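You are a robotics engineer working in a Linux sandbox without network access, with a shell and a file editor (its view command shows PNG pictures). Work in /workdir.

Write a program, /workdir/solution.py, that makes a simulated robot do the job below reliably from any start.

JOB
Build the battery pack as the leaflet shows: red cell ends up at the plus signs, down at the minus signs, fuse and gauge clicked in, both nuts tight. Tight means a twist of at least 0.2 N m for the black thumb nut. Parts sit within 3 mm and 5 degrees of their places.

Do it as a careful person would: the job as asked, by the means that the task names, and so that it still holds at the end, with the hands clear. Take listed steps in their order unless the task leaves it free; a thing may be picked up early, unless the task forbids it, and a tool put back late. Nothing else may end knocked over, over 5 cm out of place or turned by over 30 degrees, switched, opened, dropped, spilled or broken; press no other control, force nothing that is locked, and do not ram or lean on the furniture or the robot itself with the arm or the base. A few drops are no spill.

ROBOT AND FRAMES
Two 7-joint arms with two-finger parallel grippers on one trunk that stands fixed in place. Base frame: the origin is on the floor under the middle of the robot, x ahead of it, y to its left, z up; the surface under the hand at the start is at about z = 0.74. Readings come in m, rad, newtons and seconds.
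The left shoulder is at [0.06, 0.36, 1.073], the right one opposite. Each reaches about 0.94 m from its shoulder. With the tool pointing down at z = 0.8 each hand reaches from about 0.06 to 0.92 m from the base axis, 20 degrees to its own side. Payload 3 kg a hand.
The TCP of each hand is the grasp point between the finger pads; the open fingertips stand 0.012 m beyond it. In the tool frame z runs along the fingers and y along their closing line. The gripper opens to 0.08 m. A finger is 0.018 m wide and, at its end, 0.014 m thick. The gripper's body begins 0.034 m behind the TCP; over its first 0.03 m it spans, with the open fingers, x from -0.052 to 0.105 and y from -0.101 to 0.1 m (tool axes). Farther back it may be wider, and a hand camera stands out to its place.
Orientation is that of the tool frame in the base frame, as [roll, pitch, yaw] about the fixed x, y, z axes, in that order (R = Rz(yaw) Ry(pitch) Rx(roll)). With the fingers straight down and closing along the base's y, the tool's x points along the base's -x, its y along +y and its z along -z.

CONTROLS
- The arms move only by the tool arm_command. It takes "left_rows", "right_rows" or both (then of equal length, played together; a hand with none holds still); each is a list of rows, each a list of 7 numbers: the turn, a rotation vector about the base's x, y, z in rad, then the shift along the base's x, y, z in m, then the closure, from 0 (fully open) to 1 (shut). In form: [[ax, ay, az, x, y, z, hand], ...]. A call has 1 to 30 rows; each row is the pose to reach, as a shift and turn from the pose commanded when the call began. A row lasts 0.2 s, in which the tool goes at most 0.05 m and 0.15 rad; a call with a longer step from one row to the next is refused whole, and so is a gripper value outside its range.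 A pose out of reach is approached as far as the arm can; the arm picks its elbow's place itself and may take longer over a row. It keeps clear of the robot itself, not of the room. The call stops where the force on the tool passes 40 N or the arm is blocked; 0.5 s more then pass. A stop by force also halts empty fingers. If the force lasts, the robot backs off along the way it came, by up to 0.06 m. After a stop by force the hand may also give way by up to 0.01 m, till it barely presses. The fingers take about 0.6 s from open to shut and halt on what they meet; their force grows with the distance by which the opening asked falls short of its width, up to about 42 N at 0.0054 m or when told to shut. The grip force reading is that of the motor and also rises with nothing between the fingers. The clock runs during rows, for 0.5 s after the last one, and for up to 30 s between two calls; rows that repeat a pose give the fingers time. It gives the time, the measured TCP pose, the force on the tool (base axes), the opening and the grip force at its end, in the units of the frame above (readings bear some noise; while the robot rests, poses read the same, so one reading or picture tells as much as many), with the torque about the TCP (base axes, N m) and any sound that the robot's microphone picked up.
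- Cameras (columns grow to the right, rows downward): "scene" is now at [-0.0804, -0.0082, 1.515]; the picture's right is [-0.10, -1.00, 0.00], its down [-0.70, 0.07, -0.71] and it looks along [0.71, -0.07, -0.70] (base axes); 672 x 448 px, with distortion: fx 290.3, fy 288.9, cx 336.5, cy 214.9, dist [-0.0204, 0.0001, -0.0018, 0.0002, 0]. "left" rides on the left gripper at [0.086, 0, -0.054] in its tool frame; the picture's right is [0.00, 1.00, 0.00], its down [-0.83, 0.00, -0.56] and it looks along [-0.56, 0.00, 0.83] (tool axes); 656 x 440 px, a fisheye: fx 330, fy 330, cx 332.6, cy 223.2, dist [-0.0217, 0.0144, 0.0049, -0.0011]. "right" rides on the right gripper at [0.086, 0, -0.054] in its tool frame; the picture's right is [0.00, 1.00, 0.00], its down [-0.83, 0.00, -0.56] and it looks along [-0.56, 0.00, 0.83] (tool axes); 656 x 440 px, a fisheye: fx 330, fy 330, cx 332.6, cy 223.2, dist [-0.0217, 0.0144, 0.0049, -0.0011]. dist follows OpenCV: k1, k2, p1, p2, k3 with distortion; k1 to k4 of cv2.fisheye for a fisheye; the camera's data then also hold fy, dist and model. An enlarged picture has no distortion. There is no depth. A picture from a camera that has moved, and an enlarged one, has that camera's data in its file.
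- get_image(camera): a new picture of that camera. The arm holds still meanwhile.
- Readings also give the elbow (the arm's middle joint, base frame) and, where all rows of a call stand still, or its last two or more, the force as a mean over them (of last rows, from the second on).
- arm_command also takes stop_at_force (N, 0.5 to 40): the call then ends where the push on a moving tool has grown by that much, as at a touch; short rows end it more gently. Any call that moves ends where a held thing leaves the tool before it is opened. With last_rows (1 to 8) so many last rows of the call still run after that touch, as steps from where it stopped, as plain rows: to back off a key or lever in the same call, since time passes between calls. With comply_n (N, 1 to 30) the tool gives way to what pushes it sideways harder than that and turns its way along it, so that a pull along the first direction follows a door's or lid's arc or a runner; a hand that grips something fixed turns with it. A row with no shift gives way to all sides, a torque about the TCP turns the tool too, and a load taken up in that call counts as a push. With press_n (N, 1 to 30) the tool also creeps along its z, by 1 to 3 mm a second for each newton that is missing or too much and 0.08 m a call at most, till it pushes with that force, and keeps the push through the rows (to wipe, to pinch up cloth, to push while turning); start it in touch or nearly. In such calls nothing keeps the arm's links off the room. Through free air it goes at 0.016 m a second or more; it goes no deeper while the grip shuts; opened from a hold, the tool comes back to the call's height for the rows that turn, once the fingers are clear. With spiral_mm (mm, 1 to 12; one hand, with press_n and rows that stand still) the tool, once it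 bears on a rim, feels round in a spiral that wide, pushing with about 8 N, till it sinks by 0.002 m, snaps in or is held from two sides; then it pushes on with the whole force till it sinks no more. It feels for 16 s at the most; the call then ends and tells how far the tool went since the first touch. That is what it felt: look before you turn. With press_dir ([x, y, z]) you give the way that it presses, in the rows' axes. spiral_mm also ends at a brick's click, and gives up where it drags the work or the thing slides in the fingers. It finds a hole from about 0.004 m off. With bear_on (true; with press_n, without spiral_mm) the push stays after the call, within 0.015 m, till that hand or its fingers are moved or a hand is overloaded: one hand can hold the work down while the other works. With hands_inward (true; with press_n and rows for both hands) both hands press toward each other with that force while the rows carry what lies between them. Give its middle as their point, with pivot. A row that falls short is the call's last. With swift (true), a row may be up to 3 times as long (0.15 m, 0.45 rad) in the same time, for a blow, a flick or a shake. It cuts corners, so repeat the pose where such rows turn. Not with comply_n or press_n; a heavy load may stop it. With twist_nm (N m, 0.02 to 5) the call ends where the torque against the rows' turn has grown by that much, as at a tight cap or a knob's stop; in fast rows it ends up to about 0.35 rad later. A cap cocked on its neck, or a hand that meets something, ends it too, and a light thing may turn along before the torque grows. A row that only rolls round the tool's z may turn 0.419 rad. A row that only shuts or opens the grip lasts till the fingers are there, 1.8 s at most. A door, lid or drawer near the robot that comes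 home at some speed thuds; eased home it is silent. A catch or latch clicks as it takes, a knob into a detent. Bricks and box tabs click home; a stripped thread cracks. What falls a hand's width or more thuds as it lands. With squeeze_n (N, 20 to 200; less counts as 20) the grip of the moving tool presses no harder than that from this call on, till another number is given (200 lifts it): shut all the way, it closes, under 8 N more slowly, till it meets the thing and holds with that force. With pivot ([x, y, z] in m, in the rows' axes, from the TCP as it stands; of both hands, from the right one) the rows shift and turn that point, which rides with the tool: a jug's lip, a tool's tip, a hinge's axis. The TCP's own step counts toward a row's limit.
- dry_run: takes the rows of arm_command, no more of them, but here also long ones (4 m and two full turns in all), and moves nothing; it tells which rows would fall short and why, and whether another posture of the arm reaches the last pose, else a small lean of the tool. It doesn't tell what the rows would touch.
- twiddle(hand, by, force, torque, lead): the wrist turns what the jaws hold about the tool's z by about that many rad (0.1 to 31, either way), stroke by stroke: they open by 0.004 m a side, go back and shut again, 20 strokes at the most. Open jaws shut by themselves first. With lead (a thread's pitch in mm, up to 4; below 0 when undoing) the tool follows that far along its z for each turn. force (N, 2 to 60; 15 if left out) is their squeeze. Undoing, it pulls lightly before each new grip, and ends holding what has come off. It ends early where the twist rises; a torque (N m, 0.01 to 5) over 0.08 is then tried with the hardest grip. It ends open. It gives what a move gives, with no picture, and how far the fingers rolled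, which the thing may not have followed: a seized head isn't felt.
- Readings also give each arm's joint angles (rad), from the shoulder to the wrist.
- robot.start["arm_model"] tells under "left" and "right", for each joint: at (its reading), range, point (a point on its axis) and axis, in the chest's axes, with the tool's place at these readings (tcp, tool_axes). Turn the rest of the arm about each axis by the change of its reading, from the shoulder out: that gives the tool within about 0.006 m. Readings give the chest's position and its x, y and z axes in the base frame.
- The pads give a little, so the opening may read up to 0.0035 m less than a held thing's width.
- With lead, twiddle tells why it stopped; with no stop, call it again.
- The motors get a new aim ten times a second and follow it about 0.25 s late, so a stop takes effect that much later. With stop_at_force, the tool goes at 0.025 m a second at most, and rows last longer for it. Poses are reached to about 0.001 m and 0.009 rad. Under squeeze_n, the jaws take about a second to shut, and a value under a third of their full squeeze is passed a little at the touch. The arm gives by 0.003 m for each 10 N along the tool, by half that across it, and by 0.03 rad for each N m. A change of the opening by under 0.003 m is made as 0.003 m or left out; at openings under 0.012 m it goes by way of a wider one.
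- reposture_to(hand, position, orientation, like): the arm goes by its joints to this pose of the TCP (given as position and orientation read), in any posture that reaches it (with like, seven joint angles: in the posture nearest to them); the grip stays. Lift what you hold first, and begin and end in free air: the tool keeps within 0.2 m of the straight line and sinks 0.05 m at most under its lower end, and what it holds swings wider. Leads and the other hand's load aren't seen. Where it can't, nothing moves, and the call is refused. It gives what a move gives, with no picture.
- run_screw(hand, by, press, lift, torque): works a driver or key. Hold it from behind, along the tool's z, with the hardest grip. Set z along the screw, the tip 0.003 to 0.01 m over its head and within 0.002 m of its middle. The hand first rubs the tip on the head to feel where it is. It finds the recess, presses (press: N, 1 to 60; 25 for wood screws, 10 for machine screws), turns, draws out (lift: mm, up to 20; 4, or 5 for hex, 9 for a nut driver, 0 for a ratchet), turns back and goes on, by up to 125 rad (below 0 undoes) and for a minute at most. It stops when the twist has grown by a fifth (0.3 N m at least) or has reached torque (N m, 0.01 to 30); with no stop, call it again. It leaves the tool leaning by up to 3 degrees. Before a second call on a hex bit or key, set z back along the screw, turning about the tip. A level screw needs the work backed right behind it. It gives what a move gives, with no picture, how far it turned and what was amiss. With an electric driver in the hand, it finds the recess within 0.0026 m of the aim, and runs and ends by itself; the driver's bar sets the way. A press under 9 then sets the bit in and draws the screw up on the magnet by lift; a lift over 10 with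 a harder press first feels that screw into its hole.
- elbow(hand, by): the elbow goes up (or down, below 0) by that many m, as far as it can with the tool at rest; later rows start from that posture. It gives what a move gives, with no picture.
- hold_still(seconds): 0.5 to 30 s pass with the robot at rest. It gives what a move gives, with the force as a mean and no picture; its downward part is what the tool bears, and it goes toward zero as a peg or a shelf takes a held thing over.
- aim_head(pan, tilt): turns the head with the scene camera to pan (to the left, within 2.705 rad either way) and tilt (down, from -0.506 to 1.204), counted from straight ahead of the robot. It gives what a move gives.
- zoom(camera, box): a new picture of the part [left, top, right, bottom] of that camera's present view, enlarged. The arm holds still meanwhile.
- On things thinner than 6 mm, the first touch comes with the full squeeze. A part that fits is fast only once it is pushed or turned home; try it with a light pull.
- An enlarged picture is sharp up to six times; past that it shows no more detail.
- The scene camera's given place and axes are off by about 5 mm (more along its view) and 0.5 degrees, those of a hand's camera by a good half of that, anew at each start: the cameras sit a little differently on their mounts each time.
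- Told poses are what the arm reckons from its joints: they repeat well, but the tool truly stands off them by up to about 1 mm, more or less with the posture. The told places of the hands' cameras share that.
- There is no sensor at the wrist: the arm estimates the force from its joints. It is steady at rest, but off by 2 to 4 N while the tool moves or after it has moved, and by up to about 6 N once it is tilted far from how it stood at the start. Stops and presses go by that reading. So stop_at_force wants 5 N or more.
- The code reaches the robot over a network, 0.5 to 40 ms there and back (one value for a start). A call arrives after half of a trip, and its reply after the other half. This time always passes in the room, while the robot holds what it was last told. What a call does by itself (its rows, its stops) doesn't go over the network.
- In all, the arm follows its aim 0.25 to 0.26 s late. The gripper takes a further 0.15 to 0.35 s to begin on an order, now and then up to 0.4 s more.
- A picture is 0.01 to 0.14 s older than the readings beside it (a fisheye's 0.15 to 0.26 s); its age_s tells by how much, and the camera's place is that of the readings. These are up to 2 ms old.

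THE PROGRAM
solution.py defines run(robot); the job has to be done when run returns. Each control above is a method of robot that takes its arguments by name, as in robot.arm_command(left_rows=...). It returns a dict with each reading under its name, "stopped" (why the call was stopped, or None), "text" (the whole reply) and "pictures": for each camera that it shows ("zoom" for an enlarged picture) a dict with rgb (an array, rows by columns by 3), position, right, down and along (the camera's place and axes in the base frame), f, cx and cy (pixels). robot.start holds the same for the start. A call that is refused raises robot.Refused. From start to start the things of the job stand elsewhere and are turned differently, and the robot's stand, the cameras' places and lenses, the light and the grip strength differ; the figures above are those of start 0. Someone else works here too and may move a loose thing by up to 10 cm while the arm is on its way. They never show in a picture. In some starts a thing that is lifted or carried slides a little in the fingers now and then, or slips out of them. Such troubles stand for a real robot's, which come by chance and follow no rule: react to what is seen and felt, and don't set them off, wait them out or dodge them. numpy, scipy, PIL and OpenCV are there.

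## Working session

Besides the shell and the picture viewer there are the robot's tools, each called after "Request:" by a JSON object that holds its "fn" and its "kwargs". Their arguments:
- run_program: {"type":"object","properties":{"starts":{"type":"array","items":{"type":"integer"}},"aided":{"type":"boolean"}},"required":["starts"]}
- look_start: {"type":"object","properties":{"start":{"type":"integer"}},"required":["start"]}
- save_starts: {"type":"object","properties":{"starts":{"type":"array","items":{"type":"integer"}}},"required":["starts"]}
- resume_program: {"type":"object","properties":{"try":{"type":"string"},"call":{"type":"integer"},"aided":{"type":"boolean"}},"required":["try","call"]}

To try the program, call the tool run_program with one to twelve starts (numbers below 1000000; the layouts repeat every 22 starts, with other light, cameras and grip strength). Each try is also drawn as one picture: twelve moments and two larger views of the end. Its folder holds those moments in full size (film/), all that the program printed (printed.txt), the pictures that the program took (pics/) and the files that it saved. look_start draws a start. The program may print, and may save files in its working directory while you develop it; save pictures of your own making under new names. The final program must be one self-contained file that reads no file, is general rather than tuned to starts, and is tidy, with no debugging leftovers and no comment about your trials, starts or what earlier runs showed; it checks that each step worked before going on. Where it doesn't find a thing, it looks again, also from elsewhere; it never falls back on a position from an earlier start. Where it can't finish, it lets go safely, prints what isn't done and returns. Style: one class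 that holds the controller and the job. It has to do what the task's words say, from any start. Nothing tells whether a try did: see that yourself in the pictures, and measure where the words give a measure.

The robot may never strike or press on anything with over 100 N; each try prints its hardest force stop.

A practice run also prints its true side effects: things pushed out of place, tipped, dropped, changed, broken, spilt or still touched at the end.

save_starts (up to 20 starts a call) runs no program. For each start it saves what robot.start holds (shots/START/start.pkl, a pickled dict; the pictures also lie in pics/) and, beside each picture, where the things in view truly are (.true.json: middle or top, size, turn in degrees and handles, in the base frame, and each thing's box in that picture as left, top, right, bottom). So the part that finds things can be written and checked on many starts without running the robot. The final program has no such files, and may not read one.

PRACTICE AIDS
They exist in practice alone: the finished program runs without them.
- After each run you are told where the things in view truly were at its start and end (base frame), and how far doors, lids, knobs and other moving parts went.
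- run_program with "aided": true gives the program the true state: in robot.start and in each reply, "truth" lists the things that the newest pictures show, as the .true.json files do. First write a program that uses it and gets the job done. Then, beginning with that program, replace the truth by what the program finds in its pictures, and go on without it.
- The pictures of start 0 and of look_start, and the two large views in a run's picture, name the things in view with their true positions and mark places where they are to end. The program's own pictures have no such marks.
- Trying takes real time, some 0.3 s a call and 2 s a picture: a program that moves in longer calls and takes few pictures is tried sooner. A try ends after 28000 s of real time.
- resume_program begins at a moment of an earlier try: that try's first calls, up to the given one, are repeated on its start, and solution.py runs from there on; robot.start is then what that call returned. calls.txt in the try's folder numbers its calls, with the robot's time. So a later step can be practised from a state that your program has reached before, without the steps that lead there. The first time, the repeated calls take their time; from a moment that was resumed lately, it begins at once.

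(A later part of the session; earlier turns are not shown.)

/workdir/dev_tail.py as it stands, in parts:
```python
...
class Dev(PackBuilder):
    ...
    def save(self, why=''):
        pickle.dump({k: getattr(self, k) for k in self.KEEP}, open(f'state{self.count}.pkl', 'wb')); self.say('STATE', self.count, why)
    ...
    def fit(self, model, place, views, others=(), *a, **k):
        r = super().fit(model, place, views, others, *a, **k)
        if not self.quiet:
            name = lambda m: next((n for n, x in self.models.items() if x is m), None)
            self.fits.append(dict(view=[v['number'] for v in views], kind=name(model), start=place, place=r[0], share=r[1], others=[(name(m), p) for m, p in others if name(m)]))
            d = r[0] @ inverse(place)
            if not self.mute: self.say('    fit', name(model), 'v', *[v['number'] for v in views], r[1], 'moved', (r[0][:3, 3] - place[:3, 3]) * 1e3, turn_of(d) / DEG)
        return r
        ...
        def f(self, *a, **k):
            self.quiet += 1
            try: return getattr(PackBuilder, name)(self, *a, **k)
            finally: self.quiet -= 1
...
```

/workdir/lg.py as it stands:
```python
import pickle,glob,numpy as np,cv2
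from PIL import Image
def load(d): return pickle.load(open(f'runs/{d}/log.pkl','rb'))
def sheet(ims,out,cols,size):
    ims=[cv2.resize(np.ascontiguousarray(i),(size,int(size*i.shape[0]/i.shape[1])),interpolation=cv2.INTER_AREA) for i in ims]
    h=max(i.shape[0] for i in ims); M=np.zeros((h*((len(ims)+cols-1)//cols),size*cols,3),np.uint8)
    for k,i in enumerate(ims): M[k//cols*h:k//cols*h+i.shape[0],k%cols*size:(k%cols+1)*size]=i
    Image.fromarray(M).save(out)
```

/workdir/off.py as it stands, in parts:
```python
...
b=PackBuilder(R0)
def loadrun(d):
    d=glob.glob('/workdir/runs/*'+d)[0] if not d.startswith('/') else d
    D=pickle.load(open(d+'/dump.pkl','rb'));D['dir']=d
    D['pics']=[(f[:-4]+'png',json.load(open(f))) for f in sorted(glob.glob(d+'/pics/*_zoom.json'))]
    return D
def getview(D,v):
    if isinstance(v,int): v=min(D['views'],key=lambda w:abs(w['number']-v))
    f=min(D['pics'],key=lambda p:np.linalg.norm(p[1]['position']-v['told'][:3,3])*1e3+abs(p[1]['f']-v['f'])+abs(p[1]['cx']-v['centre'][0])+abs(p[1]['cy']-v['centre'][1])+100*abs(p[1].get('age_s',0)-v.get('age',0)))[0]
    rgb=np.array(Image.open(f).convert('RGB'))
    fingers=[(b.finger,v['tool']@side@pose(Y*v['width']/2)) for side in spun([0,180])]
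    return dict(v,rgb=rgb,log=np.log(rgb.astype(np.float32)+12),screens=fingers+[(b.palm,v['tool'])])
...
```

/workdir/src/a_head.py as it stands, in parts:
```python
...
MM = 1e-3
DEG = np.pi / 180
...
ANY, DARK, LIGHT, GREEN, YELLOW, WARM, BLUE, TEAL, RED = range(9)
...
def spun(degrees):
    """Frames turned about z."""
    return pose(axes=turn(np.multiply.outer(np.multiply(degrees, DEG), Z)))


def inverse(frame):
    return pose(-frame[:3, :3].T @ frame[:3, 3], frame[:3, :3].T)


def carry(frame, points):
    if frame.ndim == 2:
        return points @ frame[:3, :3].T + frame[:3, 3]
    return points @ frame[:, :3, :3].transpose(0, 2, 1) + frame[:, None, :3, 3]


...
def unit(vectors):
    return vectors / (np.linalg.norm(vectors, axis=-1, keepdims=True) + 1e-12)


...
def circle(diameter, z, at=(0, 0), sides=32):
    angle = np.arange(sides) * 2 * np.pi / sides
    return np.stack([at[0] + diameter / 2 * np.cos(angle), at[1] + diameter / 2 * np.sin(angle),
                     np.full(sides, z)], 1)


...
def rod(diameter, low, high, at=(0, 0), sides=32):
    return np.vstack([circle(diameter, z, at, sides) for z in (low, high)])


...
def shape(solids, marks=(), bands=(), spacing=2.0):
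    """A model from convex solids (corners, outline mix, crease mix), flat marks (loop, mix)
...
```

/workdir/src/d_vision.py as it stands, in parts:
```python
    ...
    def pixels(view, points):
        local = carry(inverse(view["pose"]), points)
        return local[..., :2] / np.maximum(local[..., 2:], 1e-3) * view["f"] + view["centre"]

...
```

View /workdir/v/a.png

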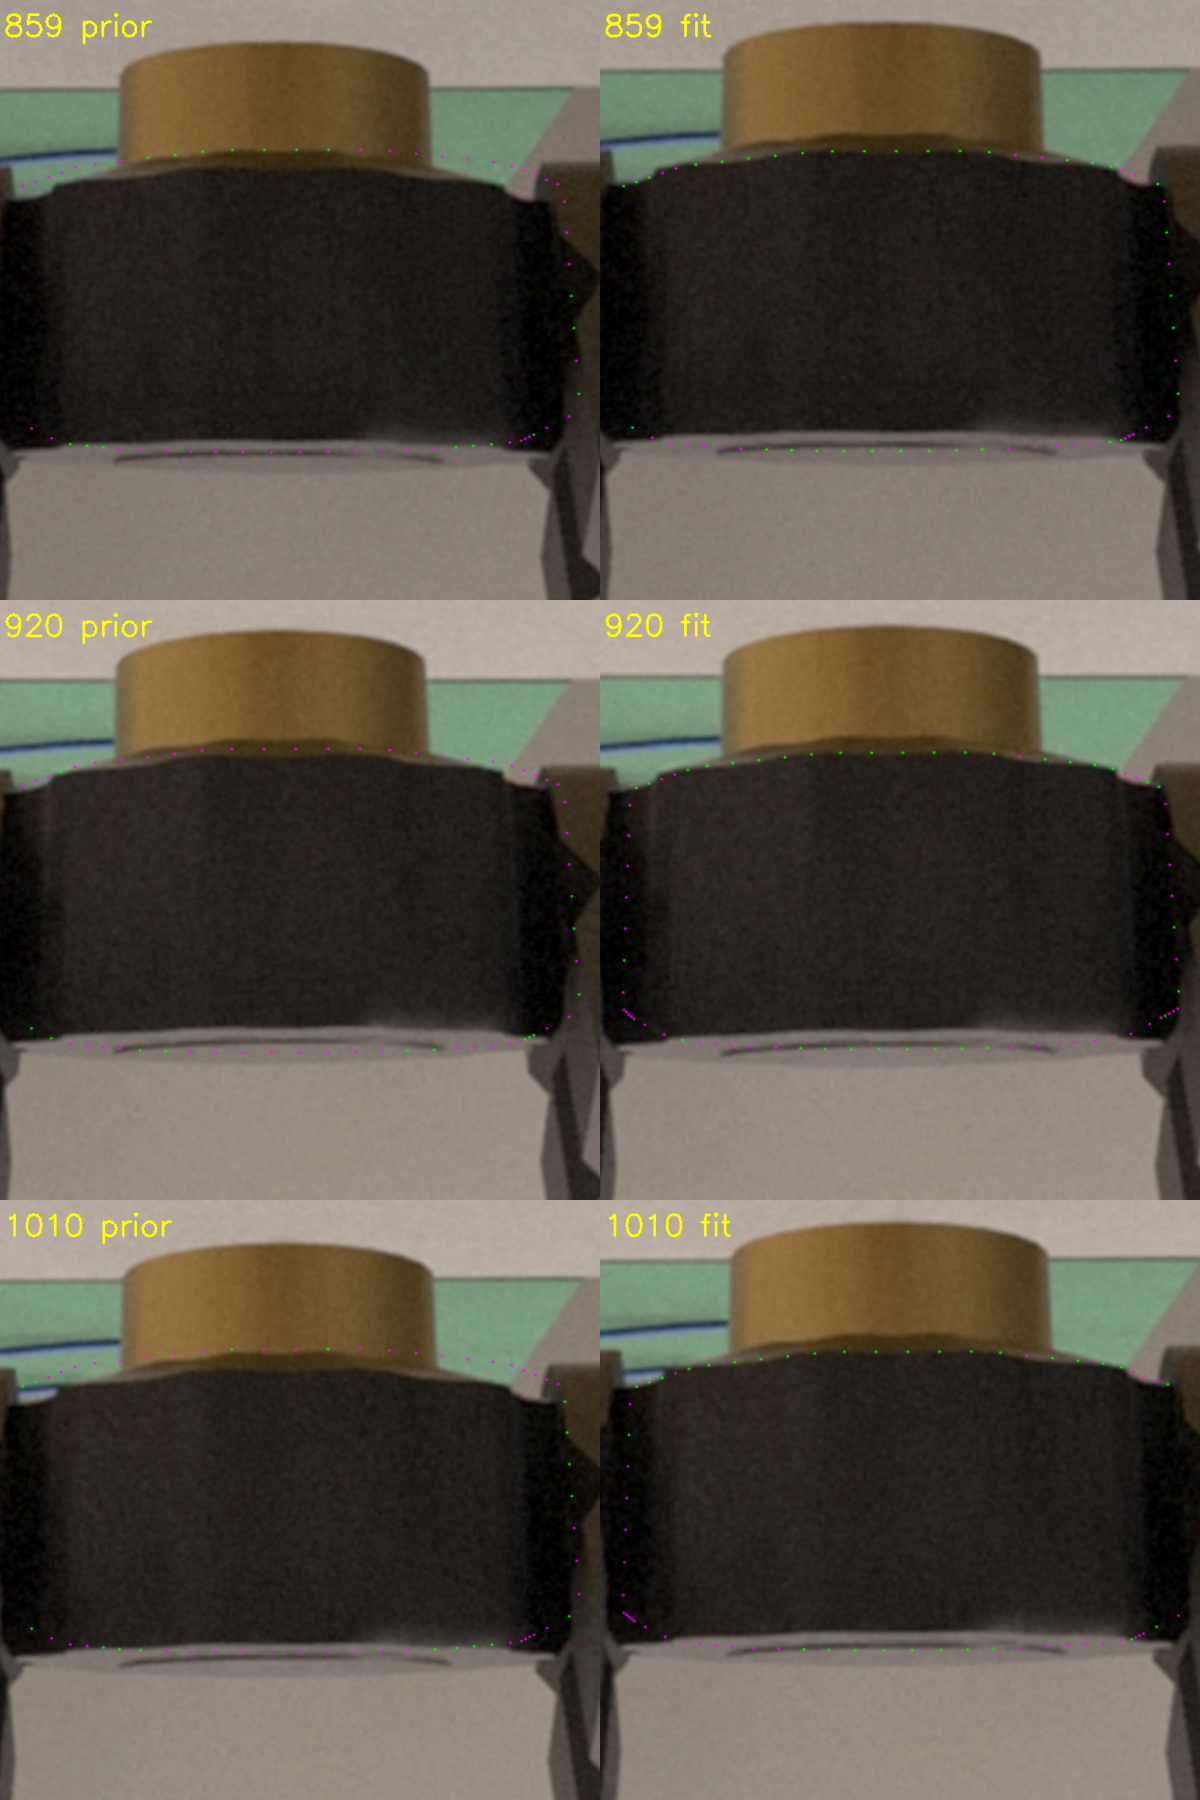

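```bash
cd /workdir; cat > w7.py <<'EOF'
exec(open('off.py').read())
ims=[]
for r,n in (('047_start70',859),('047_start70',1010),('046_start70',859),('046_start66',734),('046_start67',841),('046_start71',929)):
    D=loadrun(r);v=getview(D,n);F=[f for f in D['fits'] if f['view']==[n] and f['kind']=='nut'];p=F[0]['start']
    eye=carry(inverse(p),v['pose'][:3,3]);d=unit(eye*[1,1,0]);s=np.cross(Z,d)
    print(r,n,'eye r,z',np.linalg.norm(eye[:2])*1e3,eye[2]*1e3)
    # rectify onto the vertical plane through the axis
    a,z=np.meshgrid(np.arange(-16,16,.05),np.arange(22,-6,-.05))
    px=b.pixels(v,carry(p,(a[...,None]*s+z[...,None]*Z).reshape(-1,3)*MM)).reshape(a.shape+(2,)).astype(np.float32)
    im=cv2.remap((255*(v['rgb']/255.)**.5).astype(np.uint8),px,None,cv2.INTER_CUBIC)
    for k in range(-5,22):
        y=int((22-k)/.05);cv2.line(im,(0,y),(25 if k%5==0 else 10,y),(255,255,0),1);cv2.line(im,(315,y),(325,y),(255,0,0) if k%5==0 else (255,255,0),1)
    for k in range(-15,16):
        x=int((k+16)/.05);cv2.line(im,(x,370),(x,390 if k%5==0 else 378),(0,255,255),1)
    ims.append(im)
Image.fromarray(np.vstack([np.hstack(ims[i:i+2]) for i in (0,2,4)])).save('v/a.png')
EOF
python w7.py
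```

```text
047_start70 859 eye r,z 101.69365936685072 22.26669041233531
047_start70 1010 eye r,z 101.9044981024407 22.4698373886284
046_start70 859 eye r,z 101.80248347139691 22.953300559775847
046_start66 734 eye r,z 99.7077680550169 36.0615858182225
046_start67 841 eye r,z 99.11411212483974 33.488690153792966
046_start71 929 eye r,z 98.73579333293019 48.68506845659437
```

View /workdir/v/a.png

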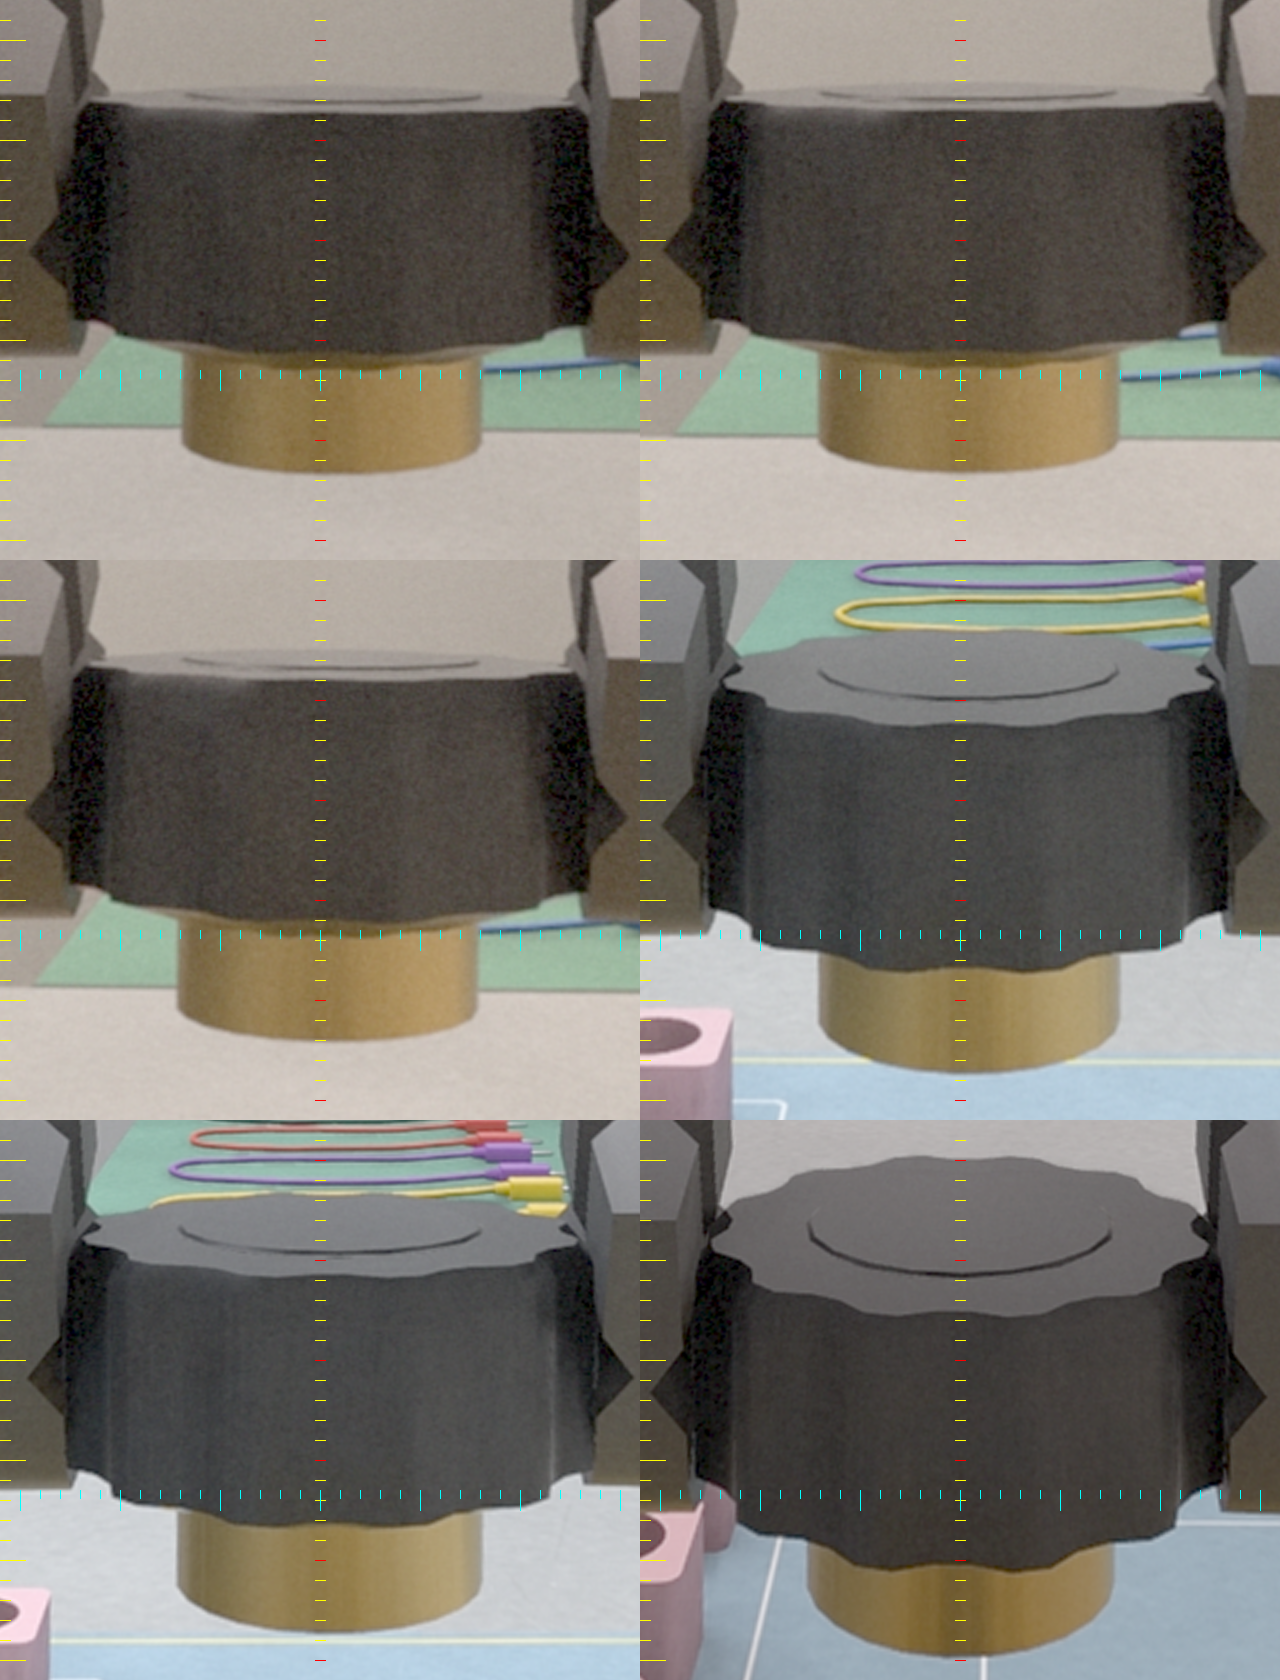

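```bash
cd /workdir; cat > w8.py <<'EOF'
exec(open('off.py').read())
import re
def nutmodel(top=17,dtop=23.6,dbot=25.6,hub=WARM,lob=23.5,amp=1.2,low=6):
    lobes = circle(1, 0, sides=72) * np.resize(lob - amp * np.cos(np.arange(6) * np.pi / 3), (72, 1)) + (top+.1) * Z
    knob = carry(spun(15), np.vstack([circle(dbot, low, sides=12), circle(dtop, top, sides=12)]))
    return shape([(knob, DARK, None), (rod(15, 0, 6), hub, None)], [(lobes, ANY)], spacing=1.3)
M=dict(old=b.models['nut'],new=nutmodel(),nohub=nutmodel(hub=None),n2=nutmodel(dtop=24.4,dbot=26.2),n3=nutmodel(dtop=22.5,dbot=25.6))
cases=[]
for d in sorted(glob.glob('runs/04[67]_start*'))+sorted(glob.glob('runs/040_start*')):
    try: D=loadrun('/workdir/'+d)
    except Exception: continue
    for n in map(int,re.findall(r'\] +grip nut v (\d+)',open(D['dir']+'/log.txt').read())):
        F=[f for f in D['fits'] if f['view']==[n] and f['kind']=='nut']
        if F and F[0]['start'][2,2]>.99 and (d,n) not in [c[:2] for c in cases]: cases.append((d,n,getview(D,n),F[0]['start']))
R={k:[] for k in M}
for d,n,v,p in cases:
    eye=carry(inverse(p),v['pose'][:3,3]);u=unit(eye*[1,1,0]);A=np.array([u,np.cross(Z,u),Z]);s=f"{d[-9:]}:{n} el {np.degrees(np.arcsin(unit(eye-.011*Z)[2])):.0f}"
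    for k,m in M.items():
        q,sh=b.fit(m,p,[v],(),(3,1,3,.05,.05,.05),3,v['tool']);e=A@(inverse(p)@q)[:3,3]*1e3;R[k].append([*e,sh])
        s+=f" | {sh:.2f} {e[0]:5.1f} {e[1]:4.1f} {e[2]:4.1f}"
    print(s)
for k in R: print(k,np.mean(R[k],0),np.std(R[k],0))
EOF
OMP_NUM_THREADS=1 python w8.py
```

```text
6_start66:633 el 35 | 0.62   1.5  0.2  0.9 | 0.58   1.3  0.2  0.1 | 0.59   1.2  0.2  0.0 | 0.55   1.4  0.2  0.1 | 0.49   1.2  0.2  0.0
6_start66:734 el 14 | 0.61  -0.3  0.3 -0.1 | 0.45   0.2  0.4 -0.6 | 0.41  -0.8 -0.0 -0.6 | 0.54   0.3  0.4 -0.6 | 0.35   1.6  0.4 -0.0
6_start67:740 el 34 | 0.57   0.1  0.5 -0.3 | 0.52   0.4  0.6 -0.8 | 0.54   0.3  0.6 -0.8 | 0.50   0.5  0.6 -0.8 | 0.45   0.3  0.6 -0.8
6_start67:841 el 13 | 0.73   2.9  0.6  0.9 | 0.48   4.3  0.5  1.0 | 0.53   4.1  0.5  1.0 | 0.50   2.8  0.4  0.7 | 0.46   4.5  0.7  1.1
6_start68:591 el 34 | 0.61  -0.3  0.7  0.4 | 0.55  -0.0  0.7 -0.1 | 0.57  -0.1  0.7 -0.1 | 0.55  -0.1  0.7 -0.2 | 0.49  -0.1  0.7 -0.1
6_start68:698 el 27 | 0.65  -0.5  0.4  0.2 | 0.60  -0.0  0.4 -0.3 | 0.59  -0.6  0.4 -0.6 | 0.65  -0.0  0.4 -0.3 | 0.54  -0.1  0.4 -0.4
6_start69:651 el 35 | 0.52   0.6  0.3  1.0 | 0.47  -0.1  0.3  0.0 | 0.47  -0.2  0.2 -0.0 | 0.44  -1.0  0.2 -0.6 | 0.39  -0.1  0.3 -0.0
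6_start69:753 el 36 | 0.58   0.2  0.5  0.9 | 0.54   0.2  0.6  0.2 | 0.51  -0.2  0.6 -0.0 | 0.54   0.3  0.5  0.2 | 0.47   0.1  0.6  0.1
6_start70:759 el 28 | 0.63   1.1  0.5 -0.0 | 0.52   1.0  0.5 -0.7 | 0.53   0.8  0.5 -0.9 | 0.54   1.1  0.5 -0.7 | 0.47   0.9  0.5 -0.8
6_start70:859 el 7 | 0.58  -0.3  0.4 -0.2 | 0.45  -3.6  0.1 -1.1 | 0.45  -3.2 -1.0 -1.1 | 0.46  -3.7  0.1 -1.1 | 0.46  -3.3  0.1 -1.0
6_start71:827 el 34 | 0.60   0.5  0.1  0.3 | 0.51   0.7  0.1 -0.3 | 0.54   0.7  0.1 -0.3 | 0.50   0.8  0.1 -0.3 | 0.45   0.7  0.2 -0.3
6_start71:929 el 21 | 0.68   1.8 -0.0  0.9 | 0.59   2.1 -0.0  0.3 | 0.54   1.8 -0.0  0.2 | 0.66   2.1  0.0  0.3 | 0.51   2.0  0.0  0.3
6_start72:639 el 34 | 0.57  -0.7 -1.0  0.2 | 0.50  -0.4 -1.0 -0.3 | 0.53  -0.4 -1.0 -0.4 | 0.51  -0.2 -1.0 -0.2 | 0.42  -0.4 -1.0 -0.4
6_start72:740 el 34 | 0.60  -0.2 -1.2  1.1 | 0.61  -0.4 -1.2  0.4 | 0.57  -0.5 -1.1  0.3 | 0.60  -0.3 -1.2  0.4 | 0.52  -0.4 -1.2  0.3
6_start73:548 el 34 | 0.60  -0.6 -0.5  1.5 | 0.54  -1.0 -0.5  0.5 | 0.56  -1.1 -0.5  0.5 | 0.53  -0.8 -0.5  0.6 | 0.46  -1.1 -0.5  0.5
6_start73:653 el 34 | 0.61  -0.5 -0.4  1.1 | 0.58  -0.9 -0.4  0.2 | 0.54  -0.9 -0.4  0.1 | 0.60  -0.8 -0.4  0.2 | 0.52  -0.9 -0.4  0.1
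6_start74:625 el 35 | 0.56  -2.5 -0.4  0.4 | 0.50  -2.1 -0.5 -0.1 | 0.50  -2.2 -0.5 -0.1 | 0.50  -2.1 -0.4 -0.1 | 0.42  -2.2 -0.5 -0.1
6_start74:748 el 34 | 0.43  -1.6 -0.1  0.8 | 0.37  -1.4  0.0  0.0 | 0.32  -3.2 -0.3 -0.9 | 0.42  -1.8  0.2 -0.3 | 0.34  -1.8 -0.4  0.2
6_start75:571 el 35 | 0.60   0.1  0.7  0.5 | 0.51   0.2  0.7 -0.1 | 0.55   0.2  0.7 -0.2 | 0.52   0.4  0.7 -0.1 | 0.44   0.2  0.7 -0.2
6_start75:671 el 35 | 0.60   0.2  0.3  0.6 | 0.57   0.3  0.4 -0.0 | 0.54   0.2  0.4 -0.1 | 0.57   0.4  0.4 -0.0 | 0.50   0.3  0.4 -0.1
6_start76:662 el 27 | 0.63   0.0  0.1  0.9 | 0.49  -0.2  0.1  0.1 | 0.51  -0.6  0.1 -0.0 | 0.55   0.1  0.1  0.2 | 0.44  -0.4  0.1  0.0
6_start76:781 el 33 | 0.58   1.2 -0.3  1.2 | 0.56   0.6 -0.3  0.2 | 0.51   0.5 -0.3  0.1 | 0.55   0.6 -0.3  0.2 | 0.50   0.6 -0.3  0.1
6_start76:803 el 34 | 0.59  -1.1 -0.3 -0.0 | 0.51  -0.9 -0.3 -0.6 | 0.53  -0.9 -0.3 -0.6 | 0.50  -0.8 -0.3 -0.6 | 0.44  -0.9 -0.3 -0.6
7_start70:859 el 6 | 0.63  -3.2  0.3  0.2 | 0.49  -2.6  0.4 -0.6 | 0.47  -1.6 -0.6 -0.5 | 0.55  -2.8  0.4 -0.6 | 0.52  -2.5  0.8 -0.6
7_start70:920 el 6 | 0.62  -4.5  0.1 -0.6 | 0.50  -3.0  1.0 -1.2 | 0.52  -3.4 -0.9 -1.3 | 0.49  -3.3  0.5 -1.3 | 0.46  -3.1  0.5 -1.2
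7_start70:990 el 87 | 0.64   0.1 -0.1  0.4 | 0.63   0.4 -0.1  5.1 | 0.63   0.4 -0.1  5.1 | 0.53   0.1 -0.1 -0.3 | 0.53   0.4 -0.1  5.1
7_start70:1010 el 6 | 0.54   1.0  0.5  0.5 | 0.54  -2.3  0.6 -0.5 | 0.44  -2.4 -0.2 -0.5 | 0.53  -2.4  0.2 -0.5 | 0.50  -2.3  0.2 -0.4
0_start22:591 el 33 | 0.62   0.7  0.5  0.9 | 0.52   0.3  0.5 -0.0 | 0.55   0.2  0.5 -0.1 | 0.52   0.3  0.5 -0.0 | 0.46   0.2  0.5 -0.1
0_start22:696 el 12 | 0.65   2.2  0.3  1.9 | 0.45   1.5  0.1  1.0 | 0.57  -0.1  0.5  0.9 | 0.45  -0.8  0.2  0.8 | 0.48   0.2  0.1  1.0
0_start23:649 el 33 | 0.54  -0.4 -0.0  0.4 | 0.48  -0.1 -0.1 -0.1 | 0.50  -0.2 -0.1 -0.2 | 0.46  -0.0 -0.1 -0.1 | 0.41  -0.1 -0.1 -0.2
0_start23:751 el 13 | 0.78   2.5  0.7  0.2 | 0.48   3.1  0.6  0.2 | 0.54   3.3  0.6  0.2 | 0.54   2.4  0.5 -0.0 | 0.46   3.6  0.5  0.3
0_start24:734 el 33 | 0.61  -1.3 -0.3  0.2 | 0.53  -1.8 -0.3 -0.7 | 0.55  -1.9 -0.3 -0.8 | 0.53  -1.6 -0.3 -0.7 | 0.47  -1.8 -0.3 -0.7
0_start24:840 el 26 | 0.57  -0.6 -0.5  0.2 | 0.51  -1.1 -0.4 -0.6 | 0.47  -1.6 -0.4 -0.8 | 0.56  -1.1 -0.4 -0.7 | 0.45  -1.2 -0.4 -0.7
0_start25:602 el 36 | 0.61  -0.4  0.4 -0.4 | 0.54   0.1  0.4 -0.8 | 0.55   0.0  0.4 -0.9 | 0.54  -0.6  0.4 -1.3 | 0.48   0.0  0.4 -0.9
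0_start25:704 el 36 | 0.58   0.7  0.8  0.1 | 0.56   0.7  0.8 -0.6 | 0.52   0.4  0.8 -0.8 | 0.56   0.8  0.8 -0.6 | 0.48   0.7  0.8 -0.7
0_start27:810 el 35 | 0.58   0.0  0.4  0.5 | 0.52   0.3  0.5 -0.0 | 0.55   0.2  0.5 -0.1 | 0.54   0.4  0.5 -0.0 | 0.46   0.2  0.5 -0.1
0_start27:913 el 21 | 0.65  -0.0  0.3 -0.3 | 0.59  -0.2  0.2 -1.0 | 0.54   0.2  0.2 -0.9 | 0.66  -0.2  0.2 -1.0 | 0.51  -0.3  0.2 -1.1
0_start28:583 el 33 | 0.60   2.1  0.5  1.4 | 0.52   1.7  0.5  0.5 | 0.55   1.6  0.5  0.5 | 0.52   1.8  0.5  0.6 | 0.45   1.6  0.5  0.5
0_start28:701 el 33 | 0.59   0.9  0.5  0.3 | 0.56   1.4  0.6 -0.1 | 0.54   1.1  0.6 -0.3 | 0.55   1.5  0.6 -0.0 | 0.49   1.4  0.6 -0.1
0_start29:531 el 35 | 0.56  -1.4 -0.4 -0.3 | 0.48  -1.1 -0.4 -0.8 | 0.50  -1.2 -0.4 -0.8 | 0.49  -1.0 -0.4 -0.8 | 0.41  -1.2 -0.4 -0.8
0_start29:636 el 36 | 0.57  -1.2 -0.3 -0.2 | 0.54  -0.9 -0.3 -0.7 | 0.51  -1.0 -0.3 -0.8 | 0.55  -0.8 -0.3 -0.7 | 0.48  -0.9 -0.3 -0.7
0_start30:579 el 33 | 0.55   0.1  0.0  0.8 | 0.48  -0.1  0.0 -0.0 | 0.49  -0.3  0.0 -0.1 | 0.49   0.1  0.0  0.1 | 0.42  -0.2  0.0 -0.1
0_start30:712 el 40 | 0.64  -0.5  0.0  0.1 | 0.56  -0.8  0.0 -0.8 | 0.54  -0.8  0.0 -0.8 | 0.53  -0.8  0.0 -0.8 | 0.49  -0.9  0.0 -0.8
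0_start32:639 el 27 | 0.62  -0.3 -0.2  0.8 | 0.50  -0.6 -0.2 -0.0 | 0.52  -1.1 -0.2 -0.2 | 0.53  -0.6 -0.2 -0.0 | 0.44  -0.7 -0.2 -0.1
0_start32:742 el 34 | 0.58  -0.8 -0.3  0.0 | 0.59  -0.5 -0.3 -0.5 | 0.56  -0.7 -0.3 -0.6 | 0.59  -0.5 -0.3 -0.5 | 0.55  -0.6 -0.3 -0.5
0_start32:765 el 33 | 0.59  -0.4 -0.2  0.5 | 0.53  -0.0 -0.2 -0.0 | 0.55  -0.1 -0.2 -0.1 | 0.53   0.0 -0.2 -0.0 | 0.45  -0.1 -0.2 -0.1
old [-0.07  0.1   0.45  0.6 ] [1.36 0.44 0.54 0.05]
new [-0.11  0.11 -0.1   0.52] [1.44 0.46 0.92 0.05]
nohub [-0.31  0.   -0.18  0.52] [1.43 0.5  0.93 0.05]
n2 [-0.21  0.09 -0.25  0.53] [1.35 0.43 0.49 0.05]
n3 [-0.14  0.1  -0.11  0.46] [1.47 0.46 0.93 0.04]
```

```bash
cd /workdir; cat > w7.py <<'EOF'
exec(open('off.py').read())
ims=[]
for r,n,h in (('047_start70',990,17),('047_start70',978,17),('046_start66',633,17),('046_start69',753,17),('046_start69',753,6),('046_start71',929,6)):
    D=loadrun(r);v=getview(D,n);F=[f for f in D['fits'] if f['view']==[n] and f['kind']=='nut'];p=max(F,key=lambda f:f['share'])['place']
    eye=carry(inverse(p),v['pose'][:3,3]);print(eye*1e3)
    a,z=np.meshgrid(np.arange(-16,16,.05),np.arange(16,-16,-.05))
    px=b.pixels(v,carry(p,(a[...,None]*X+z[...,None]*Y+h*Z).reshape(-1,3)*MM)).reshape(a.shape+(2,)).astype(np.float32)
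    im=cv2.remap((255*(v['rgb']/255.)**.5).astype(np.uint8),px,None,cv2.INTER_CUBIC)
    for R in (7.5,11,12,13):
        for t in np.arange(0,360,5)*DEG: cv2.circle(im,(int(320+R*20*np.cos(t)),int(320+R*20*np.sin(t))),1,(255,255,0),-1)
    ims.append(im)
Image.fromarray(np.vstack([np.hstack(ims[i:i+2]) for i in (0,2,4)])).save('v/a.png')
EOF
python w7.py
```

```text
[ -6.44  -0.25 111.84]
[-29.98 -15.18 112.41]
[-71.4  -42.87  70.37]
[-85.6    1.07  70.81]
[-85.6    1.07  70.81]
[-85.16  46.51  48.1 ]
```

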